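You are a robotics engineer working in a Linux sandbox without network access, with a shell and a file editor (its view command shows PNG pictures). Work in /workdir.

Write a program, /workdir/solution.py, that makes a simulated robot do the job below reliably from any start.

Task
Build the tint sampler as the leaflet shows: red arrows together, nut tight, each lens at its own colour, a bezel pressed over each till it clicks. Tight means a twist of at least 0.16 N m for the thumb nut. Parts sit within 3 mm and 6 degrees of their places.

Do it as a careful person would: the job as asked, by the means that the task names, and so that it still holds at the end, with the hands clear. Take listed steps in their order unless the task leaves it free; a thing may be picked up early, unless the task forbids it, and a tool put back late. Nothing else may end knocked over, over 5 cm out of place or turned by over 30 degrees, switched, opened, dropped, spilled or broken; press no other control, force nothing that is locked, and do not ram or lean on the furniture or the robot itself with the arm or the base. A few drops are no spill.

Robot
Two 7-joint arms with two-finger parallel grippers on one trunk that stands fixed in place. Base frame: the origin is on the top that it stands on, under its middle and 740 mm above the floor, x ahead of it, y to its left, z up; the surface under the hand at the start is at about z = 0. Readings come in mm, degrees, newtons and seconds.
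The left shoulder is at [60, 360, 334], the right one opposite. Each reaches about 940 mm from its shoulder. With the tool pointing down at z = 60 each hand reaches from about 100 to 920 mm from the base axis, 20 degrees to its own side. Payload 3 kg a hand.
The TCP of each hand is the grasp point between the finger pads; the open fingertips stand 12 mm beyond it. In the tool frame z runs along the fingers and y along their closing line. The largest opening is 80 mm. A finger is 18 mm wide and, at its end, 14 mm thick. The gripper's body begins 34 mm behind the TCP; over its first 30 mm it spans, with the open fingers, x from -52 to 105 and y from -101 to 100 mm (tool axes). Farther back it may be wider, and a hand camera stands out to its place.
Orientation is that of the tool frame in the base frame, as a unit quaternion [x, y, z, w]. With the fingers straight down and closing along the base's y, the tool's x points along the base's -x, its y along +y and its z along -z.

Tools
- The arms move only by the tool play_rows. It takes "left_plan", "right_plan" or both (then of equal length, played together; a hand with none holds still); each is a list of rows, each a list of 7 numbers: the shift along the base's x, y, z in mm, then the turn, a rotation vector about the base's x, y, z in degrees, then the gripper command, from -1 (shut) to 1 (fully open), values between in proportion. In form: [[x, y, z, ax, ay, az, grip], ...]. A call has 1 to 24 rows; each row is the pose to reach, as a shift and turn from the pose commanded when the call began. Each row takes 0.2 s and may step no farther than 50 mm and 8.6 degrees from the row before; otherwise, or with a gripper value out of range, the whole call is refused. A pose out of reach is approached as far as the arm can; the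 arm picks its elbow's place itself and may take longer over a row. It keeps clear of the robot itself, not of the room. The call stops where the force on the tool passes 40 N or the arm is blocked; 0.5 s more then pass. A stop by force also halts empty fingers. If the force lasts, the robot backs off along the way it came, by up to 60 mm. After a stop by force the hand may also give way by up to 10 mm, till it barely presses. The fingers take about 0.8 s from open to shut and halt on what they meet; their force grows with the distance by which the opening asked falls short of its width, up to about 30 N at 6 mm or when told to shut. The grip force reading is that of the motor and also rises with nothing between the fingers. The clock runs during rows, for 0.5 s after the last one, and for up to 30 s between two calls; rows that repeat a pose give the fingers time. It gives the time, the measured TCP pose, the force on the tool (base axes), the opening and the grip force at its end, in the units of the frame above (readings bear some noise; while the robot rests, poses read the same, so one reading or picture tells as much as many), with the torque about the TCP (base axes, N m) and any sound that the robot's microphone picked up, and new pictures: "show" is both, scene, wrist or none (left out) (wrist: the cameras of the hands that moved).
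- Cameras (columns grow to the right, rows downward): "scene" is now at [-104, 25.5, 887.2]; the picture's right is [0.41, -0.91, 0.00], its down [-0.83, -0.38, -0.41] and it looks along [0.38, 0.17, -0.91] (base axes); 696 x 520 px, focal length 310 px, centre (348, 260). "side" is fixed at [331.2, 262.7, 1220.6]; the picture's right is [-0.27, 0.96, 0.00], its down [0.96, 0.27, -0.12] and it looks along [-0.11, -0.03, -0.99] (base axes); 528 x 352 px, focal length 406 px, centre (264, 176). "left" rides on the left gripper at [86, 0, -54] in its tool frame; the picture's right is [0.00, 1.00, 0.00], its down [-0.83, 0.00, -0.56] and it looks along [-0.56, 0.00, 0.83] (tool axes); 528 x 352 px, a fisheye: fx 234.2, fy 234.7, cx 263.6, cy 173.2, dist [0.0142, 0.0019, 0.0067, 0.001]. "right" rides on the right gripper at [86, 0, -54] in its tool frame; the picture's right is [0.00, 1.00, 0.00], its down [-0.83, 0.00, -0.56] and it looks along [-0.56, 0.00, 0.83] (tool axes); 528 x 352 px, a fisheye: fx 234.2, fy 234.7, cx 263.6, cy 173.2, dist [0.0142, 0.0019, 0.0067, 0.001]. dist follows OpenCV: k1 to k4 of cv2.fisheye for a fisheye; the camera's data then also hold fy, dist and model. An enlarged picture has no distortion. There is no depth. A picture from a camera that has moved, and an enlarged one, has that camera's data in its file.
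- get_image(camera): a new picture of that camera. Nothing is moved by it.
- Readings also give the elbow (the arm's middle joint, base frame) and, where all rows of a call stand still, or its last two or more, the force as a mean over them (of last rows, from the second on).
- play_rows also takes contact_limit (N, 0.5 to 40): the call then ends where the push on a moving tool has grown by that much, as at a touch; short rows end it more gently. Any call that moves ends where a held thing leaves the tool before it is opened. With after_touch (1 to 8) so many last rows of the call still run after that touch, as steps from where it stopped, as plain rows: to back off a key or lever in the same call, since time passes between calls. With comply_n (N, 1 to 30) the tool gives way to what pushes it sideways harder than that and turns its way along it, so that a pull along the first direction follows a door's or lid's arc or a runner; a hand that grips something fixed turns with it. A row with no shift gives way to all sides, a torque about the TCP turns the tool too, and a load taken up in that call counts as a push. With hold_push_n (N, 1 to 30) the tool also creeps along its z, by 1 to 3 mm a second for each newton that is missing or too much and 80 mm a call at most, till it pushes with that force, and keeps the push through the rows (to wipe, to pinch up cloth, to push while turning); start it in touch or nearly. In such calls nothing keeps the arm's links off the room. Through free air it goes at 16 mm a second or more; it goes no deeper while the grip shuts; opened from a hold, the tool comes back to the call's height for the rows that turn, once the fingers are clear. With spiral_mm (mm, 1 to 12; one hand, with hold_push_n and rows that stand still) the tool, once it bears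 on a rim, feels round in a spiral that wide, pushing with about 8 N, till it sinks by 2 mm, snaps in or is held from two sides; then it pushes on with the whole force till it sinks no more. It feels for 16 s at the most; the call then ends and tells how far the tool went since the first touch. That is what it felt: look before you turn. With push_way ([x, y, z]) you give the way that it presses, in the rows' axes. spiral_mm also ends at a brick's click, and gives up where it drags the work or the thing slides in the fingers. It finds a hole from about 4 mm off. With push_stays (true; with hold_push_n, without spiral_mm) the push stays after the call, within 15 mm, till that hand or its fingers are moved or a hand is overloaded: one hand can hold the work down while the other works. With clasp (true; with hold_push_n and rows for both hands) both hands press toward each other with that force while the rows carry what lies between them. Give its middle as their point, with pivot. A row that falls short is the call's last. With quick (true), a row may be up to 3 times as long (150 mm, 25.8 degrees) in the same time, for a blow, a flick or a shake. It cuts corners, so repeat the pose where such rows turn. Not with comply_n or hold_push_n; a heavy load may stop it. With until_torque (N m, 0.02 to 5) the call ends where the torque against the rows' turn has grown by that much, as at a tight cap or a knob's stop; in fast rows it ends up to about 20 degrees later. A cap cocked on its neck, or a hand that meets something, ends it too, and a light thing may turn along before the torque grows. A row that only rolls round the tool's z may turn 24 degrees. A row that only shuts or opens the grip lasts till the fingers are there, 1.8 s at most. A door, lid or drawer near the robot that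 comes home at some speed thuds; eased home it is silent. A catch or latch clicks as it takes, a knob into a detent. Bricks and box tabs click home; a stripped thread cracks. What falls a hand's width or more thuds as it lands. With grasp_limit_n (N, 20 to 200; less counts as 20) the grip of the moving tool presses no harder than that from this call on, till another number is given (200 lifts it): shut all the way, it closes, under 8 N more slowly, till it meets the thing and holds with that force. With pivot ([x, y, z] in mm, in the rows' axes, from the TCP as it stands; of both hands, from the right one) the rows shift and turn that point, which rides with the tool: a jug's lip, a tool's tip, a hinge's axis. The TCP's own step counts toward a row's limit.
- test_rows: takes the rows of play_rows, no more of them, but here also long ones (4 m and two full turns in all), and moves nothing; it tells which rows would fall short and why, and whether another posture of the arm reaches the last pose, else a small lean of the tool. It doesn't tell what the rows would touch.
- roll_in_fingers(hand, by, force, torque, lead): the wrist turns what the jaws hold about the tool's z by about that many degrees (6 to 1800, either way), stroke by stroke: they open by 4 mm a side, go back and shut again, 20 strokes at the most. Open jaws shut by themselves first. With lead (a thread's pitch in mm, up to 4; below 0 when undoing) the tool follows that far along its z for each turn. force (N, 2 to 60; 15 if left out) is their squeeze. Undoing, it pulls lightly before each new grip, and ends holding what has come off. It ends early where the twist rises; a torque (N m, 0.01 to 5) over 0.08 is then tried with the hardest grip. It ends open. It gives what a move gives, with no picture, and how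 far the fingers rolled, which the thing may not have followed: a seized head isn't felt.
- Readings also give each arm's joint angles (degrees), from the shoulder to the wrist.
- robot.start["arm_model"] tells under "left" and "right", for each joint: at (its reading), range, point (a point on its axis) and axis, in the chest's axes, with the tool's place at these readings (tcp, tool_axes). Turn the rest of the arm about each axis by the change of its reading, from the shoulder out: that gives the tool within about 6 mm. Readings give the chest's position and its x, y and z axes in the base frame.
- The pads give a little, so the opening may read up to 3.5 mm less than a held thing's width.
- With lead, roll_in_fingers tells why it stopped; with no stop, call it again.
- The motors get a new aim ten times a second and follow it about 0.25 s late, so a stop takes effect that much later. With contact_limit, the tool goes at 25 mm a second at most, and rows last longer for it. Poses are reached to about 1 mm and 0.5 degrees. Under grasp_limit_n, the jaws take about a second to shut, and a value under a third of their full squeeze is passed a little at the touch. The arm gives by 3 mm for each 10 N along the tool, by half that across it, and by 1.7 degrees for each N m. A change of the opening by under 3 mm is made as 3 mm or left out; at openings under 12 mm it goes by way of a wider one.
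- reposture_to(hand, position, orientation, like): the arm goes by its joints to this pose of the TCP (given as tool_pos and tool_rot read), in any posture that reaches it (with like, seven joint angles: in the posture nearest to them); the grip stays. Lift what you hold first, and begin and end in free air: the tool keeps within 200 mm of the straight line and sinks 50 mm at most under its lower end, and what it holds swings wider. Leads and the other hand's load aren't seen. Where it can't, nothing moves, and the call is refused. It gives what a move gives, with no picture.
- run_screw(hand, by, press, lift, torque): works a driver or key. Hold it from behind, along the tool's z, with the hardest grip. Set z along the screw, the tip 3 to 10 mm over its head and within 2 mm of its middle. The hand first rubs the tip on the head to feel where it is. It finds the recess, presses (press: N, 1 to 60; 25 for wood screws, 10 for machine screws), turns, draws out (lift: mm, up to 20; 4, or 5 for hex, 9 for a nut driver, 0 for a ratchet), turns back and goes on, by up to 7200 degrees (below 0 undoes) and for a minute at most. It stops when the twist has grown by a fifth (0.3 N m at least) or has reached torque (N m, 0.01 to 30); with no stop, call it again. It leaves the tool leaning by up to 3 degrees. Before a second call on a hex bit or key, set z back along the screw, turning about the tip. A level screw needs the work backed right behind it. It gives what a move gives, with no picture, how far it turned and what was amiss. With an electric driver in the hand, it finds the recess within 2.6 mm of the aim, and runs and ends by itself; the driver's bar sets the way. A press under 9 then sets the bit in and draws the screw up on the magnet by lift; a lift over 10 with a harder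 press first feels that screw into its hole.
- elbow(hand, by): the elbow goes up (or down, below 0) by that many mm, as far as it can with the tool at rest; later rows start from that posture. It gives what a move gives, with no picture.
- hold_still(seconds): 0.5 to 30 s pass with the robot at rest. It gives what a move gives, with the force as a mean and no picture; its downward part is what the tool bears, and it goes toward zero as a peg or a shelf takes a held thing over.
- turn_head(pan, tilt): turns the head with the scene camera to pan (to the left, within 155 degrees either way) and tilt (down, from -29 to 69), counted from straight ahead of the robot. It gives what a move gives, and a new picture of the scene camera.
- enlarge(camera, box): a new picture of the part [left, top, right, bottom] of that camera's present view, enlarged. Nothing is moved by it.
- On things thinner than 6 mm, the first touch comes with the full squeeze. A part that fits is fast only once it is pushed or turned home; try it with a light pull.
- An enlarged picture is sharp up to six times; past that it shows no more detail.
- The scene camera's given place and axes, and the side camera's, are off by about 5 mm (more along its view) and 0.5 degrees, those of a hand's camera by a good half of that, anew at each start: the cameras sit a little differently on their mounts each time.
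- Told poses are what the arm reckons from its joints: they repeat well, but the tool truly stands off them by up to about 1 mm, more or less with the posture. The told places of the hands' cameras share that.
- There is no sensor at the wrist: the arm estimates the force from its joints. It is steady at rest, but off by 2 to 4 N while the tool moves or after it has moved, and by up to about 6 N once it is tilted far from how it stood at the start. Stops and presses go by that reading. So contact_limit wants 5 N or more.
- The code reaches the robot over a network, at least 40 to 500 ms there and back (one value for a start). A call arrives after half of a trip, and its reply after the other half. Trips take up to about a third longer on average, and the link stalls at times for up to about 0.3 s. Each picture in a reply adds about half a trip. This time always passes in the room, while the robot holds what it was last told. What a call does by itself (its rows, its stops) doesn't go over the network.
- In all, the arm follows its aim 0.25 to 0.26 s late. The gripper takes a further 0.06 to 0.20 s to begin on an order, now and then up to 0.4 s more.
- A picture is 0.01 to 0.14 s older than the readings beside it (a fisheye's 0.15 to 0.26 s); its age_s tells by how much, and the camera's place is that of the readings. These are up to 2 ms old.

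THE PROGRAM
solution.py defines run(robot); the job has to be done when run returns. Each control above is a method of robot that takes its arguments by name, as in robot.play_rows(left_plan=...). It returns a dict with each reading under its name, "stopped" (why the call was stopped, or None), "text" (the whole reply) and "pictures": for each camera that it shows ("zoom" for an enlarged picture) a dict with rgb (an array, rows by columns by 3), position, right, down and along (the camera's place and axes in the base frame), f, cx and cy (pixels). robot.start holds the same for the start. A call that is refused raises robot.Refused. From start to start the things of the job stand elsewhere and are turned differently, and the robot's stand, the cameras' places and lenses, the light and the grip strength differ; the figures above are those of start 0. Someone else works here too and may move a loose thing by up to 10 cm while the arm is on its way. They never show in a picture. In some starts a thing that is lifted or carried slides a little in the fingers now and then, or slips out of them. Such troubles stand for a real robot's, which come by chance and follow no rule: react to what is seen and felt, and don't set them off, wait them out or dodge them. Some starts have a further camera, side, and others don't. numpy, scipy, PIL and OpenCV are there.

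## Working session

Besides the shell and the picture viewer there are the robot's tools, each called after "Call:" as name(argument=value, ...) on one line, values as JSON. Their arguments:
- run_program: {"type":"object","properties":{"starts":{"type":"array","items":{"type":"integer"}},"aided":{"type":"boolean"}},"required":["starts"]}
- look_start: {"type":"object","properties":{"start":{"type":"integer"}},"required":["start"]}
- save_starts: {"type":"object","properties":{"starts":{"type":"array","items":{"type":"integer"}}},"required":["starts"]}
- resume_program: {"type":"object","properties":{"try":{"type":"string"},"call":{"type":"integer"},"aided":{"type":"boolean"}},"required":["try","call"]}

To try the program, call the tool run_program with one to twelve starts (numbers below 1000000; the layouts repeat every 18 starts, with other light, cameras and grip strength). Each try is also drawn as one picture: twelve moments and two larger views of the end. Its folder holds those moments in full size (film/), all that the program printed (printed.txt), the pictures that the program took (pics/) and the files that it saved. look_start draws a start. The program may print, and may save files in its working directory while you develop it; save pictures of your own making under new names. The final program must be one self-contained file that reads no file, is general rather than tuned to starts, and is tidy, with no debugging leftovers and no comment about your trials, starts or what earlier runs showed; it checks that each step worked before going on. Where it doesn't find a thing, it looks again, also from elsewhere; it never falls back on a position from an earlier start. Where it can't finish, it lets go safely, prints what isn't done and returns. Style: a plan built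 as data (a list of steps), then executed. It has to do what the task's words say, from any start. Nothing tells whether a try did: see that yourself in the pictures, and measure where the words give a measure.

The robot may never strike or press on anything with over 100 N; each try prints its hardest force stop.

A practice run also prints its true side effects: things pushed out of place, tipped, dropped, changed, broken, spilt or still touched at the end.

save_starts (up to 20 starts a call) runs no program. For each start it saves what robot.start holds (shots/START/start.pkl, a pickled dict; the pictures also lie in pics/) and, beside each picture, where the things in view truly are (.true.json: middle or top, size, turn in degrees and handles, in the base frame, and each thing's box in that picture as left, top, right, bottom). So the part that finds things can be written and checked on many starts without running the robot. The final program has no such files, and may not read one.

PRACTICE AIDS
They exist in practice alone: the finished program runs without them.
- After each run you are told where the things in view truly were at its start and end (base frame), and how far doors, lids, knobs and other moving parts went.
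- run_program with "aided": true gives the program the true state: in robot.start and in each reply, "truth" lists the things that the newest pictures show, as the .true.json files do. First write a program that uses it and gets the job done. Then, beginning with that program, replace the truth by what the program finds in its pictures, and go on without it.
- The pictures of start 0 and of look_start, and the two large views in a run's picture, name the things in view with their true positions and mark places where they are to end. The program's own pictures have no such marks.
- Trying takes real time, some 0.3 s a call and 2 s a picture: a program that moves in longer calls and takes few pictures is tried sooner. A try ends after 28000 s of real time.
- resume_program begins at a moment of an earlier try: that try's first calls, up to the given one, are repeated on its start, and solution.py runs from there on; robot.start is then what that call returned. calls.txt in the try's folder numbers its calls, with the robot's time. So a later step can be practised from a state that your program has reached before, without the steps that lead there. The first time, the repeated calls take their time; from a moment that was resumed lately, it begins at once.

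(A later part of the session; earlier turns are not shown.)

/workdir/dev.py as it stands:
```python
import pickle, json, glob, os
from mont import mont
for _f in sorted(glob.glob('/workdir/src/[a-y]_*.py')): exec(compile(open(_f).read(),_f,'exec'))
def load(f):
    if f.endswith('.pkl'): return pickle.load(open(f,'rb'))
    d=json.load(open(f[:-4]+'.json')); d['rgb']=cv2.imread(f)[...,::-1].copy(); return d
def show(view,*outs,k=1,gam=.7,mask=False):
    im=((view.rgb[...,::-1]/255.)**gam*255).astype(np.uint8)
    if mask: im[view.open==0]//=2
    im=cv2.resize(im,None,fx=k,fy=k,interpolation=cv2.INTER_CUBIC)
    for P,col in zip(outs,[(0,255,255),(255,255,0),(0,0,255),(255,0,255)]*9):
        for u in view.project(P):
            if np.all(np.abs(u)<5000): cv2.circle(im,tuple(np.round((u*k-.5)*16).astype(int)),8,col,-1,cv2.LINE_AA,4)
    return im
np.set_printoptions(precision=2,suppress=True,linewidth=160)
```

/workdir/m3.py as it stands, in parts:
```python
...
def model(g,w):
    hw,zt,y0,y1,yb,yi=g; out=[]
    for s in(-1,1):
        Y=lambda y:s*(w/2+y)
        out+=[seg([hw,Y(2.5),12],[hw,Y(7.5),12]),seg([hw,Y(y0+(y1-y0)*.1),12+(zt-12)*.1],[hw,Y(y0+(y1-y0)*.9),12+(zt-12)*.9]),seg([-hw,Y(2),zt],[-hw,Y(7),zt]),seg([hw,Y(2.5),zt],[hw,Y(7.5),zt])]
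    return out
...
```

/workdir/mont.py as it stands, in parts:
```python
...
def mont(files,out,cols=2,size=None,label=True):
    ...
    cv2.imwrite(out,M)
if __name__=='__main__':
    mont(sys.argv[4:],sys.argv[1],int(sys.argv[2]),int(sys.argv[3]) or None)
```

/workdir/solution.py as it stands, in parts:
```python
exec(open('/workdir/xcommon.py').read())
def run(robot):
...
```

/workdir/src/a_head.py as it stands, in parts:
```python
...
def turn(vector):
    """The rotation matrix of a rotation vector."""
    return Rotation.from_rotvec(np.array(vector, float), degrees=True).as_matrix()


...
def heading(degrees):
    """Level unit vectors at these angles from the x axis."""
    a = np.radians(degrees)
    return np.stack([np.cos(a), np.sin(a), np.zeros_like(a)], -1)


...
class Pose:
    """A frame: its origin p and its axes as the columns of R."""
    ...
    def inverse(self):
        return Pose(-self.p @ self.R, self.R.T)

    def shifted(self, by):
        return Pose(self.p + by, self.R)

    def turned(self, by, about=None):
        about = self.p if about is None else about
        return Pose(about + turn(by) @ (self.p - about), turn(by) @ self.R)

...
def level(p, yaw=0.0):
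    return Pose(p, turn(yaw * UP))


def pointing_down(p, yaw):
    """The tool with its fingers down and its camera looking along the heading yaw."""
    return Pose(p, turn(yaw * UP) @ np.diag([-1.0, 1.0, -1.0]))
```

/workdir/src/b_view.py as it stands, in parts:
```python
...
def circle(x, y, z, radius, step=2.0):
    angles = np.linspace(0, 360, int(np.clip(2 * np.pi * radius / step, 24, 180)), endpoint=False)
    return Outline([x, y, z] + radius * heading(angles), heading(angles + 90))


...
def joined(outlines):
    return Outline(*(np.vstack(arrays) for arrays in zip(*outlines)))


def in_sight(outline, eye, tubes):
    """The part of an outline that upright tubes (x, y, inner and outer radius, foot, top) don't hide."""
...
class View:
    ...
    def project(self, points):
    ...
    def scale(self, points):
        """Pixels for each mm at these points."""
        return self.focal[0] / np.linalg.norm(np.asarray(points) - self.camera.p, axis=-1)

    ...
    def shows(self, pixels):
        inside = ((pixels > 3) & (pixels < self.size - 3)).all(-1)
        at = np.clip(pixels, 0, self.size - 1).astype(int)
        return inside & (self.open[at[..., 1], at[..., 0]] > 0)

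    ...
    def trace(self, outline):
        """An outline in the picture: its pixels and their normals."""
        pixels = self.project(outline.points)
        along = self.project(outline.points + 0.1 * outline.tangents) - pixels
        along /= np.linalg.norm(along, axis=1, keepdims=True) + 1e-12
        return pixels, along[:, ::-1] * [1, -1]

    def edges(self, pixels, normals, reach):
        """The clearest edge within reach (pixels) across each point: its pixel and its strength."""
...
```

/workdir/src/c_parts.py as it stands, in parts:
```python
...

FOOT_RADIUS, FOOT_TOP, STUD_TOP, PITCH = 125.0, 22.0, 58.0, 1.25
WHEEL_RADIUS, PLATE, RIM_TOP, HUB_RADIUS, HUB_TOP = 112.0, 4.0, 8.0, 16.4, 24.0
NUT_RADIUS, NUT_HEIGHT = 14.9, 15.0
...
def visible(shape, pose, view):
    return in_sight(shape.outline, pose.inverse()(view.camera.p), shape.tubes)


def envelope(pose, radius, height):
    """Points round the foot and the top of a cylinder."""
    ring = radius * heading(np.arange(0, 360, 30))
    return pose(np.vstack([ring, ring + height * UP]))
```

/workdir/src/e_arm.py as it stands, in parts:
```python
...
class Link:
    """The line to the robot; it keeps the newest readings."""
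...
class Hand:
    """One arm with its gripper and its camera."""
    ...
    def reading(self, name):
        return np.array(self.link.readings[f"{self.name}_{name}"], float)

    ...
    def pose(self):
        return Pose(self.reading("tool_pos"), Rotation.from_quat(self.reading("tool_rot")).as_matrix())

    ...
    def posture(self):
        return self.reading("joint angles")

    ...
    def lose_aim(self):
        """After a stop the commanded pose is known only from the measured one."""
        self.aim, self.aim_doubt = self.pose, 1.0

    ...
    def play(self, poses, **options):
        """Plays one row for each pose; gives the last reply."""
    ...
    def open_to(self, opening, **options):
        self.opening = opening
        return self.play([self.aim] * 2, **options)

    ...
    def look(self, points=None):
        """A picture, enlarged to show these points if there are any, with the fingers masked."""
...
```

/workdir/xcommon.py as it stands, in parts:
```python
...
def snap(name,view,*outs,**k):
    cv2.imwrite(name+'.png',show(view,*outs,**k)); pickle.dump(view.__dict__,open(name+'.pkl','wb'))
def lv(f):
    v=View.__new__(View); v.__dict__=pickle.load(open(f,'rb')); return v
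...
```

View /workdir/v/b.png

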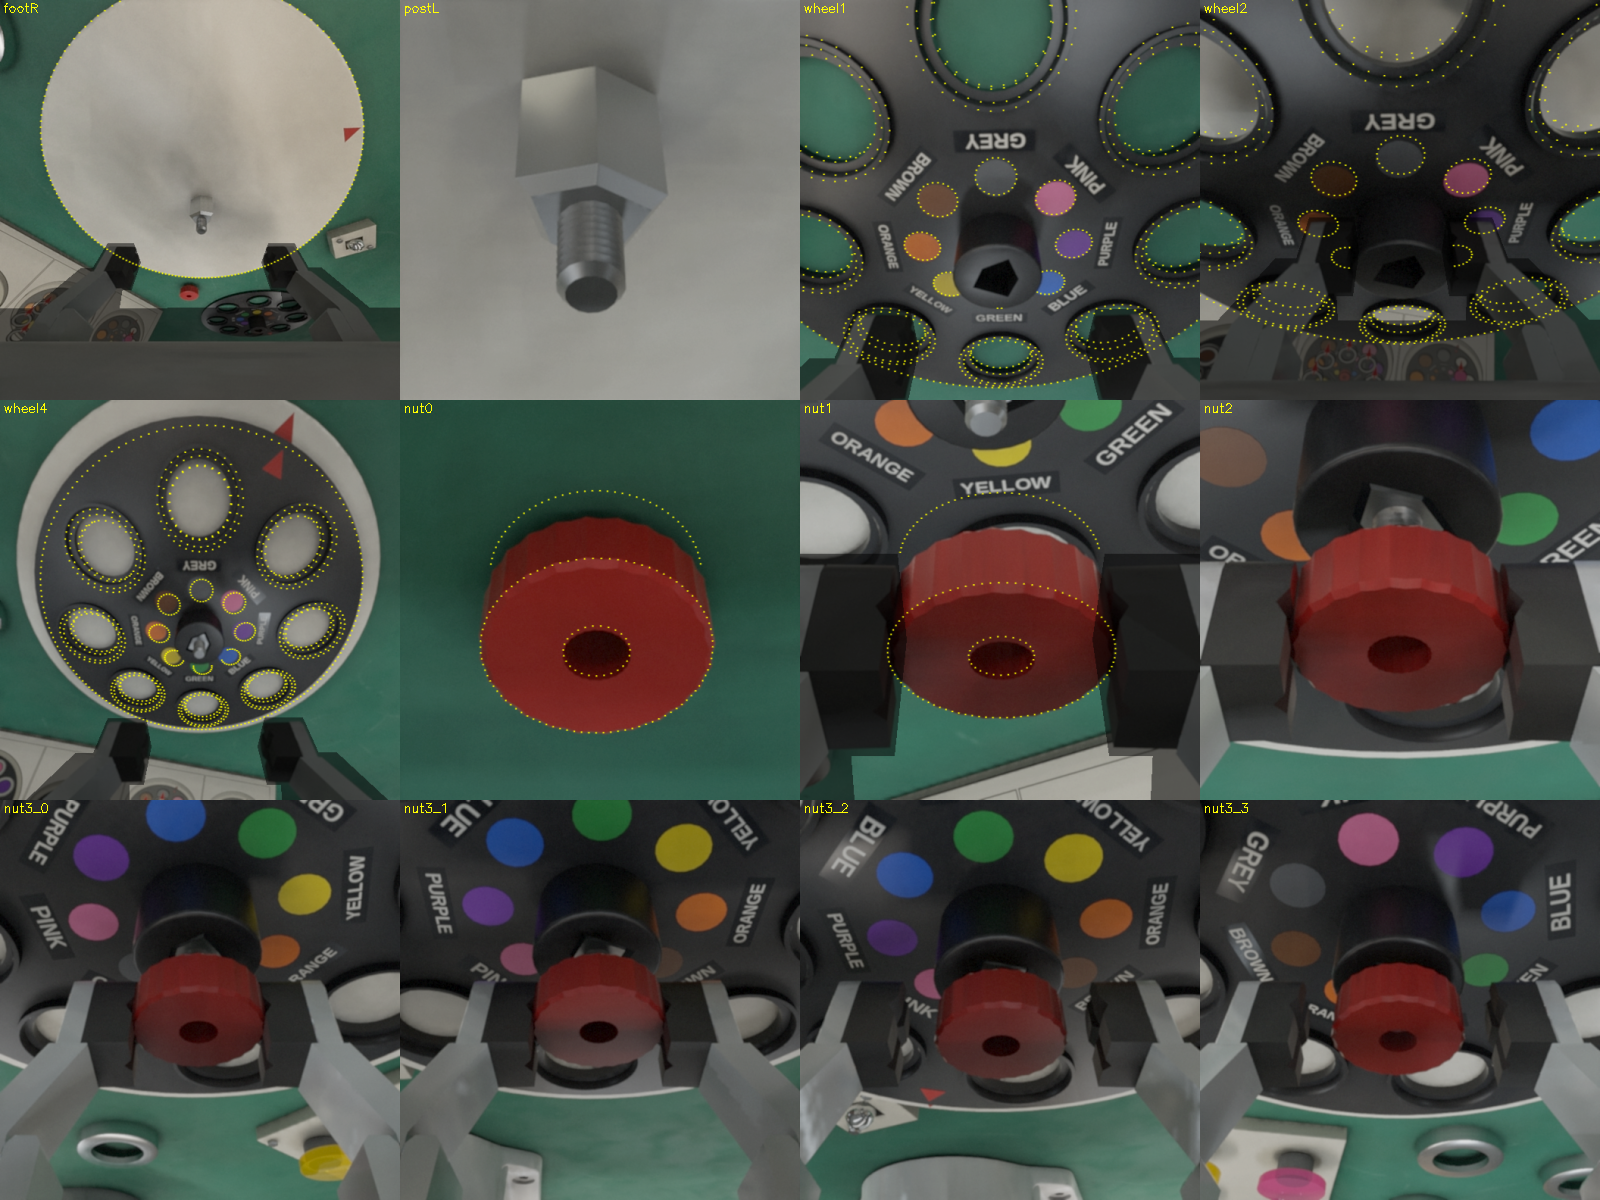

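```bash
cd /workdir; sed -n '28,50p' runs/006_start2/calls.txt | tr '\n' ';'; echo; cat > m5.py <<'EOF'
exec(open('/workdir/xcommon.py').read())
src=open('m4.py').read()
from scipy.optimize import least_squares
D='runs/006_start2/'
def C(x,y,z,r,n=60): a=np.linspace(0,360,n,endpoint=False); return Outline([x,y,z]+r*heading(a),heading(a+90))
def shape_fit(views,poses,model,g,reaches,sg,sx=(.3,.3,.3,1,1,.1)):
    g=np.array(g,float); g0=g.copy(); x=np.zeros((len(views),6)); mv=lambda ps,xi: ps@Pose(xi[:3],turn(xi[3:]))
    for reach in reaches:
        obs=[]
        for v,ps,xi in zip(views,poses,x):
            o,tubes=model(g); pp=mv(ps,xi); eye=pp.inverse()(v.camera.p); idx=in_sight(Outline(o.points,np.arange(len(o.points))),eye,tubes).tangents
            P=pp(o.points[idx]); U,N=v.trace(Outline(P,o.tangents[idx]@pp.R.T)); E,s=v.edges(U,N,np.maximum(1.5,reach*v.scale(P))); ok=(s>.012)&v.shows(U)
            obs.append((idx[ok],E[ok],N[ok]))
        def res(q):
            o=model(q[:len(g)])[0]; X=q[len(g):].reshape(-1,6)
            return np.concatenate([((v.project(mv(ps,xi)(o.points[i]))-E)*N).sum(1) for v,ps,xi,(i,E,N) in zip(views,poses,X,obs)]+[(q[:len(g)]-g0)/sg*.5,(X*sx).ravel()])
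        r=least_squares(res,np.r_[g,x.ravel()],loss='cauchy',f_scale=.5,max_nfev=12); g=r.x[:len(g)]; x=r.x[len(g):].reshape(-1,6)
    print('g',g,np.median(np.abs(r.fun))); 
    for ps,xi in zip(poses,x): print('   ',mv(ps,xi).p,xi[3:])
    return [show(v,mv(ps,xi)(in_sight(model(g)[0],mv(ps,xi).inverse()(v.camera.p),model(g)[1]).points)) for v,ps,xi in zip(views,poses,x)]
def wm(g):
    rd,rdot,zd,R,rh,ri,ro,zr,rw,hub,zh=g; E=[C(0,0,4,rw,150),C(0,0,0,rw,150),C(0,0,zh,hub)]; T=[(0,0,-1,hub,4,zh),(0,0,106,rw,0,4)]
    for h in heading(POCKET_ANGLES):
        x,y=R*h[:2]; E+=[C(*(rd*h[:2]),zd,rdot,24),C(x,y,0,rh,30),C(x,y,4,rh,30),C(x,y,zr,ri,30),C(x,y,zr,ro,30)]; T+=[(x,y,rh,ro,0,4),(x,y,ri,ro,4,zr)]
    return joined(E),T
if __name__=='__main__':
    vs=[lv(D+n+'.pkl') for n in('wheel0','wheel1','wheel2','wheel4','wheel5')]
    ps=[level([403.9,510,0],88.9),level([404.1,509.4,0],88.9),level([340.1,181.4,74],179.5),level([340.2,181.9,22],179.9),level([339.8,180.6,22],179.3)]
    ims=shape_fit(vs,ps,wm,[32.2,7.7,4.1,80.6,17.4,20.6,23.2,8,113.5,16.5,24],[3,2,1.2,.8,.5,.4],np.array([1,1,1,1,1,1,1,1,3,1,1.]))
    ims2=shape_fit([lv(D+'nut0.pkl'),lv(D+'nut1.pkl')],[level([455.8,335,-.5]),level([340,182.6,92.6])],lambda g:(joined([C(0,0,g[1],g[0]),C(0,0,15,g[0]),C(0,0,15,g[2])]),[(0,0,-1,g[0],g[1],15)]),[14.9,5,4.2],[2,1,.5],np.array([.1,1,1]))
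    mont([ims[1],ims[3],ims2[0]],'v/a.png',3)
EOF
python3 m5.py
```

```text
28 43.8 s play_rows;29 44.0 s enlarge;30 46.6 s reposture_to;31 48.0 s play_rows;32 48.3 s enlarge;33 50.8 s play_rows;34 52.4 s play_rows;35 53.5 s play_rows;36 55.7 s reposture_to;37 57.1 s play_rows;38 57.4 s enlarge;39 57.9 s enlarge;40 59.8 s play_rows;41 63.1 s play_rows;42 63.4 s enlarge;43 104.9 s roll_in_fingers;44 105.2 s enlarge;45 109.8 s roll_in_fingers;46 110.1 s enlarge;47 172.5 s roll_in_fingers;48 172.7 s enlarge;49 229.6 s roll_in_fingers;50 229.8 s enlarge;
g [ 35.29   8.43   4.4   88.14  19.21  23.71  23.71   6.28 124.38  18.46  25.57] 0.3230690129558545
    [407.09 502.05 -17.1 ] [ 0.25 -0.58 -0.02]
    [407.25 500.46 -10.37] [ 0.15 -0.51 -0.01]
    [350.37 185.29  66.92] [-0.15 -0.27  0.34]
    [346.96 182.33   7.62] [-0.09 -0.51 -0.79]
    [346.92 176.26   9.09] [-0.36 -0.35 -0.22]
g [14.88  4.27  4.54] 0.5704396909140668
    [455.66 335.19  -0.33] [ 0.35  0.09 -0.25]
    [341.08 182.08  92.46] [ 0.43  0.82 10.34]
```

View /workdir/v/a.png

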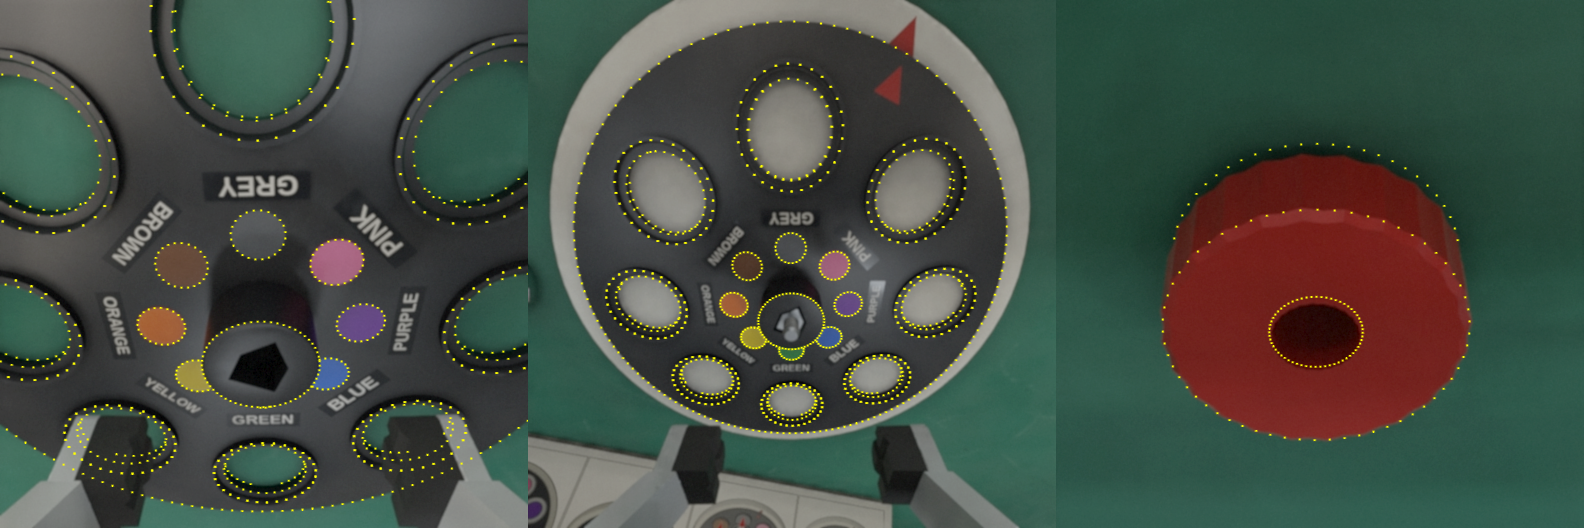

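```bash
cd /workdir; cat > m6.py <<'EOF'
src=open('m5.py').read(); exec(src[:src.index("if __name__")])
vs=[lv(D+n+'.pkl') for n in('wheel0','wheel1','wheel2','wheel4','wheel5')]
ps=[level([403.9,510,0],88.9),level([404.1,509.4,0],88.9),level([340.1,181.4,74],179.5),level([340.2,181.9,22],179.9),level([339.8,180.6,22],179.3)]
simple=Shape(joined([circle(*d,7.65) for d in DOTS]+[circle(0,0,4,113,4)]),[(0,0,-1,16.5,4,24)],113,4)
ps=[v.fit(visible(simple,p,v),p,[3,3,3,.3,.3,1],[3,2,1,.5,.3]) for v,p in zip(vs,ps)]
for f in ps: pf('s',f)
ps=[f.pose for f in ps]
ims=shape_fit(vs,ps,wm,[32,7.65,4.05,80,17.3,20.45,23,8,113,16.5,24],[.7,.6,.5,.4],np.array([1,1,1,.001,1,1,1,1,1,1,1.]))
ims2=shape_fit([lv(D+'nut0.pkl')],[level([455.8,335,-.5])],lambda g:(joined([C(0,0,g[1],g[0]),C(0,0,15,g[0]),C(0,0,15,g[2])]),[(0,0,-1,g[0],g[1],15)]),[14.9,6,4.1],[.6,.5,.4],np.array([.01,1,1]))
mont([ims[1],ims[4],ims2[0]],'v/a.png',3)
for r in(125,125.5,126):
  for n in('footR','footL'):
    v=lv(D+n+'.pkl'); s=Shape(circle(0,0,22,r,4),[],r,22); pf(f'{n} {r}',v.fit(s.outline,level([340,180,0]),[3,3,3,.3,.3,.1],[4,2,1,.5]))
EOF
python3 m6.py
```

```text
s [403.98 509.85   1.17] yaw 88.81 tilt [ 0.19 -0.34] sup 0.99
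s [404.25 508.59   0.94] yaw 88.84 tilt [ 0.02 -0.1 ] sup 0.79
s [342.2  181.91  74.5 ] yaw 179.63 tilt [ 0.03 -0.02] sup 0.94
s [339.12 179.24  22.57] yaw 179.59 tilt [0.4  0.03] sup 0.82
s [339.69 180.52  23.07] yaw 179.05 tilt [ 0.03 -0.08] sup 0.84
g [ 32.03   7.65   4.24  80.    17.48  21.16  22.79   7.37 112.83  16.75  23.44] 0.28650974800709333
    [404.   509.83   1.25] [ 0.06 -0.37  0.09]
    [404.19 508.75   0.86] [ 0.12 -0.45  0.04]
    [342.19 181.93  74.28] [-0.11 -0.21  0.16]
    [339.18 179.18  23.12] [-0.01 -0.23 -0.49]
    [339.51 180.56  23.12] [-0.26 -0.27  0.05]
g [14.9   6.26  3.95] 1.0057749324682304
    [455.42 335.16  -0.15] [ 0.33  0.46 -0.01]
footR 125 [340.11 178.08   0.55] yaw 0.00 tilt [ 0.07 -0.09] sup 1.00
footL 125 [340.33 181.97   1.34] yaw -0.00 tilt [-0.01 -0.16] sup 1.00
footR 125.5 [340.29 178.38   0.09] yaw 0.00 tilt [ 0.07 -0.09] sup 1.00
footL 125.5 [340.5  181.69   0.88] yaw -0.00 tilt [-0.01 -0.16] sup 1.00
footR 126 [340.46 178.68  -0.38] yaw 0.00 tilt [ 0.07 -0.09] sup 1.00
footL 126 [340.67 181.41   0.42] yaw -0.00 tilt [-0.01 -0.16] sup 1.00
```

View /workdir/v/a.png

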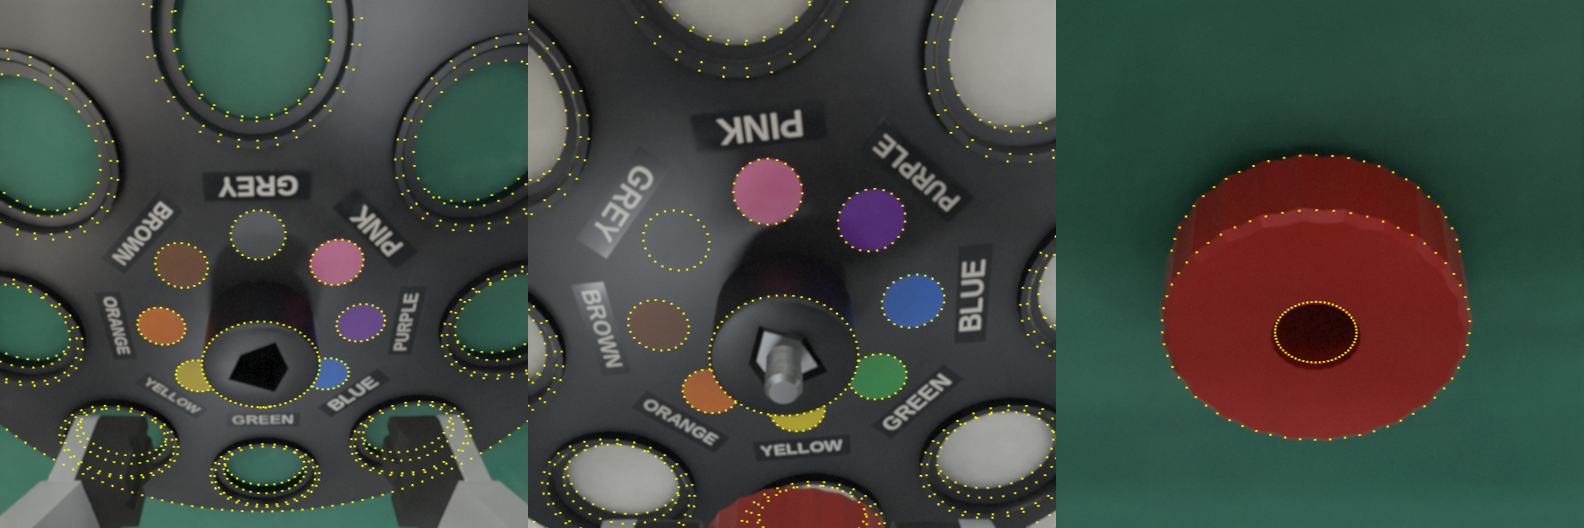

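```bash
cd /workdir; sed -i 's/FOOT_RADIUS, FOOT_TOP, STUD_TOP, PITCH = 125.0/FOOT_RADIUS, FOOT_TOP, STUD_TOP, PITCH = 126.0/; s/HUB_TOP = 112.0, 4.0, 8.0, 16.4/HUB_TOP = 113.0, 4.0, 8.0, 16.5/' src/c_parts.py
cat >> xcommon.py <<'EOF'
def resumed(robot,start):
    s=pickle.load(open(f'/workdir/shots/{start}/start.pkl','rb')); now=robot.start
    class R:
        def __getattr__(self,n): return getattr(robot,n)
    r=R(); r.start=s; link=Link(r); L=Hand(link,'left'); R_=Hand(link,'right')
    link('hold_still',seconds=.5)
    for h in(L,R_): h.lose_aim(); h.opening=h.width if h.reading('grip_force')<10 else 0
    return link,L,R_
def st(h,tag,r=None):
    r=r or {}; extra={k:v for k,v in r.items() if not k.startswith(('left','right','chest','head','stopped','stops so')) and k not in('text','pictures','time_s','truth') and v is not None}
    print(tag,'t',h.link.readings['time_s'],'at',h.pose.p,'e',h.pose.p-h.aim.p,'F',h.reading('wrist_force'),'Tz',h.reading('wrist_torque')[2],'w',h.width,extra or '',(r.get('stopped') or '')[:75])
EOF
cat > solution.py <<'EOF'
exec(open('/workdir/xcommon.py').read())
def run(robot):
    link,L,R=resumed(robot,2)
    print(list(robot.start)[:40]); print(L.posture)
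    L.aim=pointing_down(L.pose.p,-30)
    def roll(by,lead,step=24,**k):
        n=int(np.ceil(abs(by)/step)); a=L.aim
        return L.play([a.turned(UP*by*i/n).shifted(UP*lead*by*i/n/360) for i in range(1,n+1)],**k)
    total=0
    for s in range(12):
        room=L.posture[6]+200
        for part in ((room/3,)*3 if s<2 else (room,)):
            y=L.pose.yaw; j=L.posture[6]
            r=roll(-part,1.25,**({} if s<1 else dict(until_torque=.25))); total+=j-L.posture[6]; st(L,f'cw {total:.0f}',r); 
            if s<2: print(L.posture)
            if r['stopped']: break
        if r['stopped'] and s>3: break
        L.open_to(40); L.aim=Pose(L.aim.p,pointing_down([0,0,0],L.aim.yaw+180).R); roll(110-L.posture[6],0); st(L,'back'); L.open_to(0); st(L,'shut')
    snap('n',L.look(envelope(L.pose.shifted(-20*UP),40,15)))
EOF
```

```text
(no output)
```

Call:
resume_program(try="006_start2", call=41)

```text
start 2: the program ran to its end; ended at 149 s after 35 calls; force stops 0; side effects: ts knob is still touched; picture: runs/007_start2/film.png
truly, at the start (base frame, mm): sampler foot middle [340.0, 180.0, 29.0], turned -90.0 degrees; lens wheel middle [403.0, 507.0, 12.0], turned 179.0 degrees; tinted lens disc middle [300.0, -85.0, 23.0], turned -90.0 degrees; tinted lens disc middle [227.0, -151.0, 23.0], turned -88.0 degrees; tinted lens disc middle [301.0, -226.0, 23.0], turned -88.0 degrees; tinted lens disc middle [238.0, -11.0, 23.0], turned -113.0 degrees; tinted lens disc middle [227.0, -228.0, 23.0], turned -94.0 degrees; tinted lens disc middle [296.0, -158.0, 23.0], turned -81.0 degrees; tinted lens disc middle [230.0, -85.0, 23.0], turned -99.0 degrees; tinted lens disc middle [300.0, -15.0, 23.0], turned -90.0 degrees; thumb nut middle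 [455.0, 336.0, 8.0], turned -85.0 degrees; bezel ring middle [399.0, 6.0, 5.0], turned -5.0 degrees; bezel ring middle [129.0, 68.0, 5.0], turned -114.0 degrees; bezel ring middle [401.0, -324.0, 5.0], turned 94.0 degrees; bezel ring middle [399.0, -107.0, 5.0], turned 165.0 degrees; bezel ring middle [490.0, -15.0, 5.0], turned 155.0 degrees
truly, at the end (base frame, mm): sampler foot middle [340.0, 180.0, 29.0], turned -90.0 degrees; lens wheel middle [340.0, 180.0, 34.0], turned -91.0 degrees; tinted lens disc middle [300.0, -85.0, 23.0], turned -90.0 degrees; tinted lens disc middle [227.0, -151.0, 23.0], turned -88.0 degrees; tinted lens disc middle [301.0, -226.0, 23.0], turned -88.0 degrees; tinted lens disc middle [238.0, -11.0, 23.0], turned -113.0 degrees; tinted lens disc middle [227.0, -228.0, 23.0], turned -94.0 degrees; tinted lens disc middle [296.0, -158.0, 23.0], turned -81.0 degrees; tinted lens disc middle [230.0, -85.0, 23.0], turned -99.0 degrees; tinted lens disc middle [300.0, -15.0, 23.0], turned -90.0 degrees; thumb nut middle [340.0, 180.0, 54.0], turned -101.0 degrees; bezel ring middle [399.0, 6.0, 5.0], turned -5.0 degrees; bezel ring middle [129.0, 68.0, 5.0], turned -114.0 degrees; bezel ring middle [401.0, -324.0, 5.0], turned 94.0 degrees; bezel ring middle [399.0, -107.0, 5.0], turned 165.0 degrees; bezel ring middle [490.0, -15.0, 5.0], turned 155.0 degrees
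]
cw 142 t 68.6 at [339.8 179.7  69.6] e [-0.2   0.1   0.02] F [-1.4 -2.9 -0.6] Tz 0.19 w 28.9  
[ 119.8   24.   -70.8  161.1   66.1   25.  -192.8]
back t 73.9 at [339.8 180.4  69.4] e [-0.2   0.8  -0.18] F [ 0.8  1.3 -0.3] Tz 0.29 w 39.8  
shut t 75.2 at [339.3 180.2  69.3] e [-0.7   0.6  -0.28] F [-1.6 -0.5 -0.5] Tz 0.29 w 28.9  
cw 242 t 77.8 at [340.2 179.9  69. ] e [ 0.2   0.3  -0.23] F [ 3.2 -2.7 -1.1] Tz 0.26 w 28.9  
[129.6  46.  -76.9 159.2  82.3  45.2   1.6]
cw 341 t 79.5 at [340.  178.8  68.9] e [ 0.   -0.8   0.02] F [ 2.  -3.1 -1.3] Tz 0.19 w 28.9  
[126.9  37.9 -75.1 159.6  77.8  37.4 -97.1]
cw 437 t 81.3 at [339.2 179.8  68.6] e [-0.8   0.2   0.07] F [-1.3 -3.9 -2.9] Tz 0.12 w 28.9  
[ 120.    24.8  -70.5  161.    68.1   25.3 -193.1]
back t 87.3 at [340.3 180.1  68.6] e [0.3  0.5  0.07] F [0.  0.3 1.1] Tz 0.19 w 40.2  
shut t 88.7 at [339.6 179.6  69.5] e [-0.4   0.    0.97] F [-2.  -1.3  2.3] Tz 0.11 w 28.9  
cw 734 t 94.9 at [339.9 179.5  68.5] e [-0.1  -0.1   1.02] F [ 1.2 -2.4 -0.4] Tz 0.06 w 28.9  
back t 99.7 at [340.2 180.4  67.8] e [0.2  0.8  0.32] F [ 1.   0.6 -0.4] Tz 0.28 w 40.2  
shut t 101.3 at [339.4 179.8  67.6] e [-0.6   0.2   0.12] F [-2.2 -0.7 -0.6] Tz 0.14 w 28.9  
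cw 1032 t 106.7 at [339.6 179.7  66.6] e [-0.4   0.1   0.17] F [-2.5 -2.6 -0.5] Tz 0.33 w 28.9  
back t 111.5 at [340.3 180.4  66.5] e [0.3  0.8  0.07] F [0.9 1.3 0.1] Tz 0.21 w 40.2  
shut t 113.1 at [339.7 179.8  66.6] e [-0.3   0.2   0.17] F [-1.  -0.6  0.4] Tz 0.2 w 28.5  
cw 1334 t 117.7 at [339.5 179.5  65.6] e [-0.5  -0.1   0.23] F [-4.3 -2.6 -0.4] Tz 0.2 w 28.5  
back t 122.8 at [340.4 180.4  65.4] e [0.4  0.8  0.03] F [-0.1  1.4 -0.2] Tz 0.21 w 39.4  
shut t 124.2 at [339.6 179.6  65.5] e [-0.4   0.    0.13] F [-2.3 -0.2 -0.3] Tz 0.31 w 28.5  
cw 1636 t 127.8 at [339.7 179.7  64.6] e [-0.3   0.1   0.29] F [-1.  -3.1  1.5] Tz 0.25 w 28.5  
back t 132.9 at [340.2 180.6  64.5] e [0.2  1.   0.19] F [0.3 0.6 0.2] Tz 0.22 w 40.6  
shut t 134.4 at [339.7 179.7  64.6] e [-0.3   0.1   0.29] F [-1.7 -1.1  0.2] Tz 0.19 w 28.9  
cw 1941 t 139.0 at [339.5 179.5  63.4] e [-0.5  -0.1   0.16] F [-1.8 -3.   0.1] Tz 0.29 w 28.9  
back t 144.2 at [340.3 180.5  63.4] e [0.3  0.9  0.16] F [ 0.5  0.5 -0.2] Tz 0.14 w 39.8  
shut t 145.8 at [339.5 179.6  63.6] e [-0.5   0.    0.36] F [-3.  -1.8 -0.6] Tz 0.19 w 28.9  
cw 2117 t 148.8 at [339.8 179.4  62.7] e [0. 0. 0.] F [-0.7 -0.5 -0.2] Tz 0.08 w 28.9  stopped in row 9 (left hand): the torque grew by the amount asked; the comm
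```

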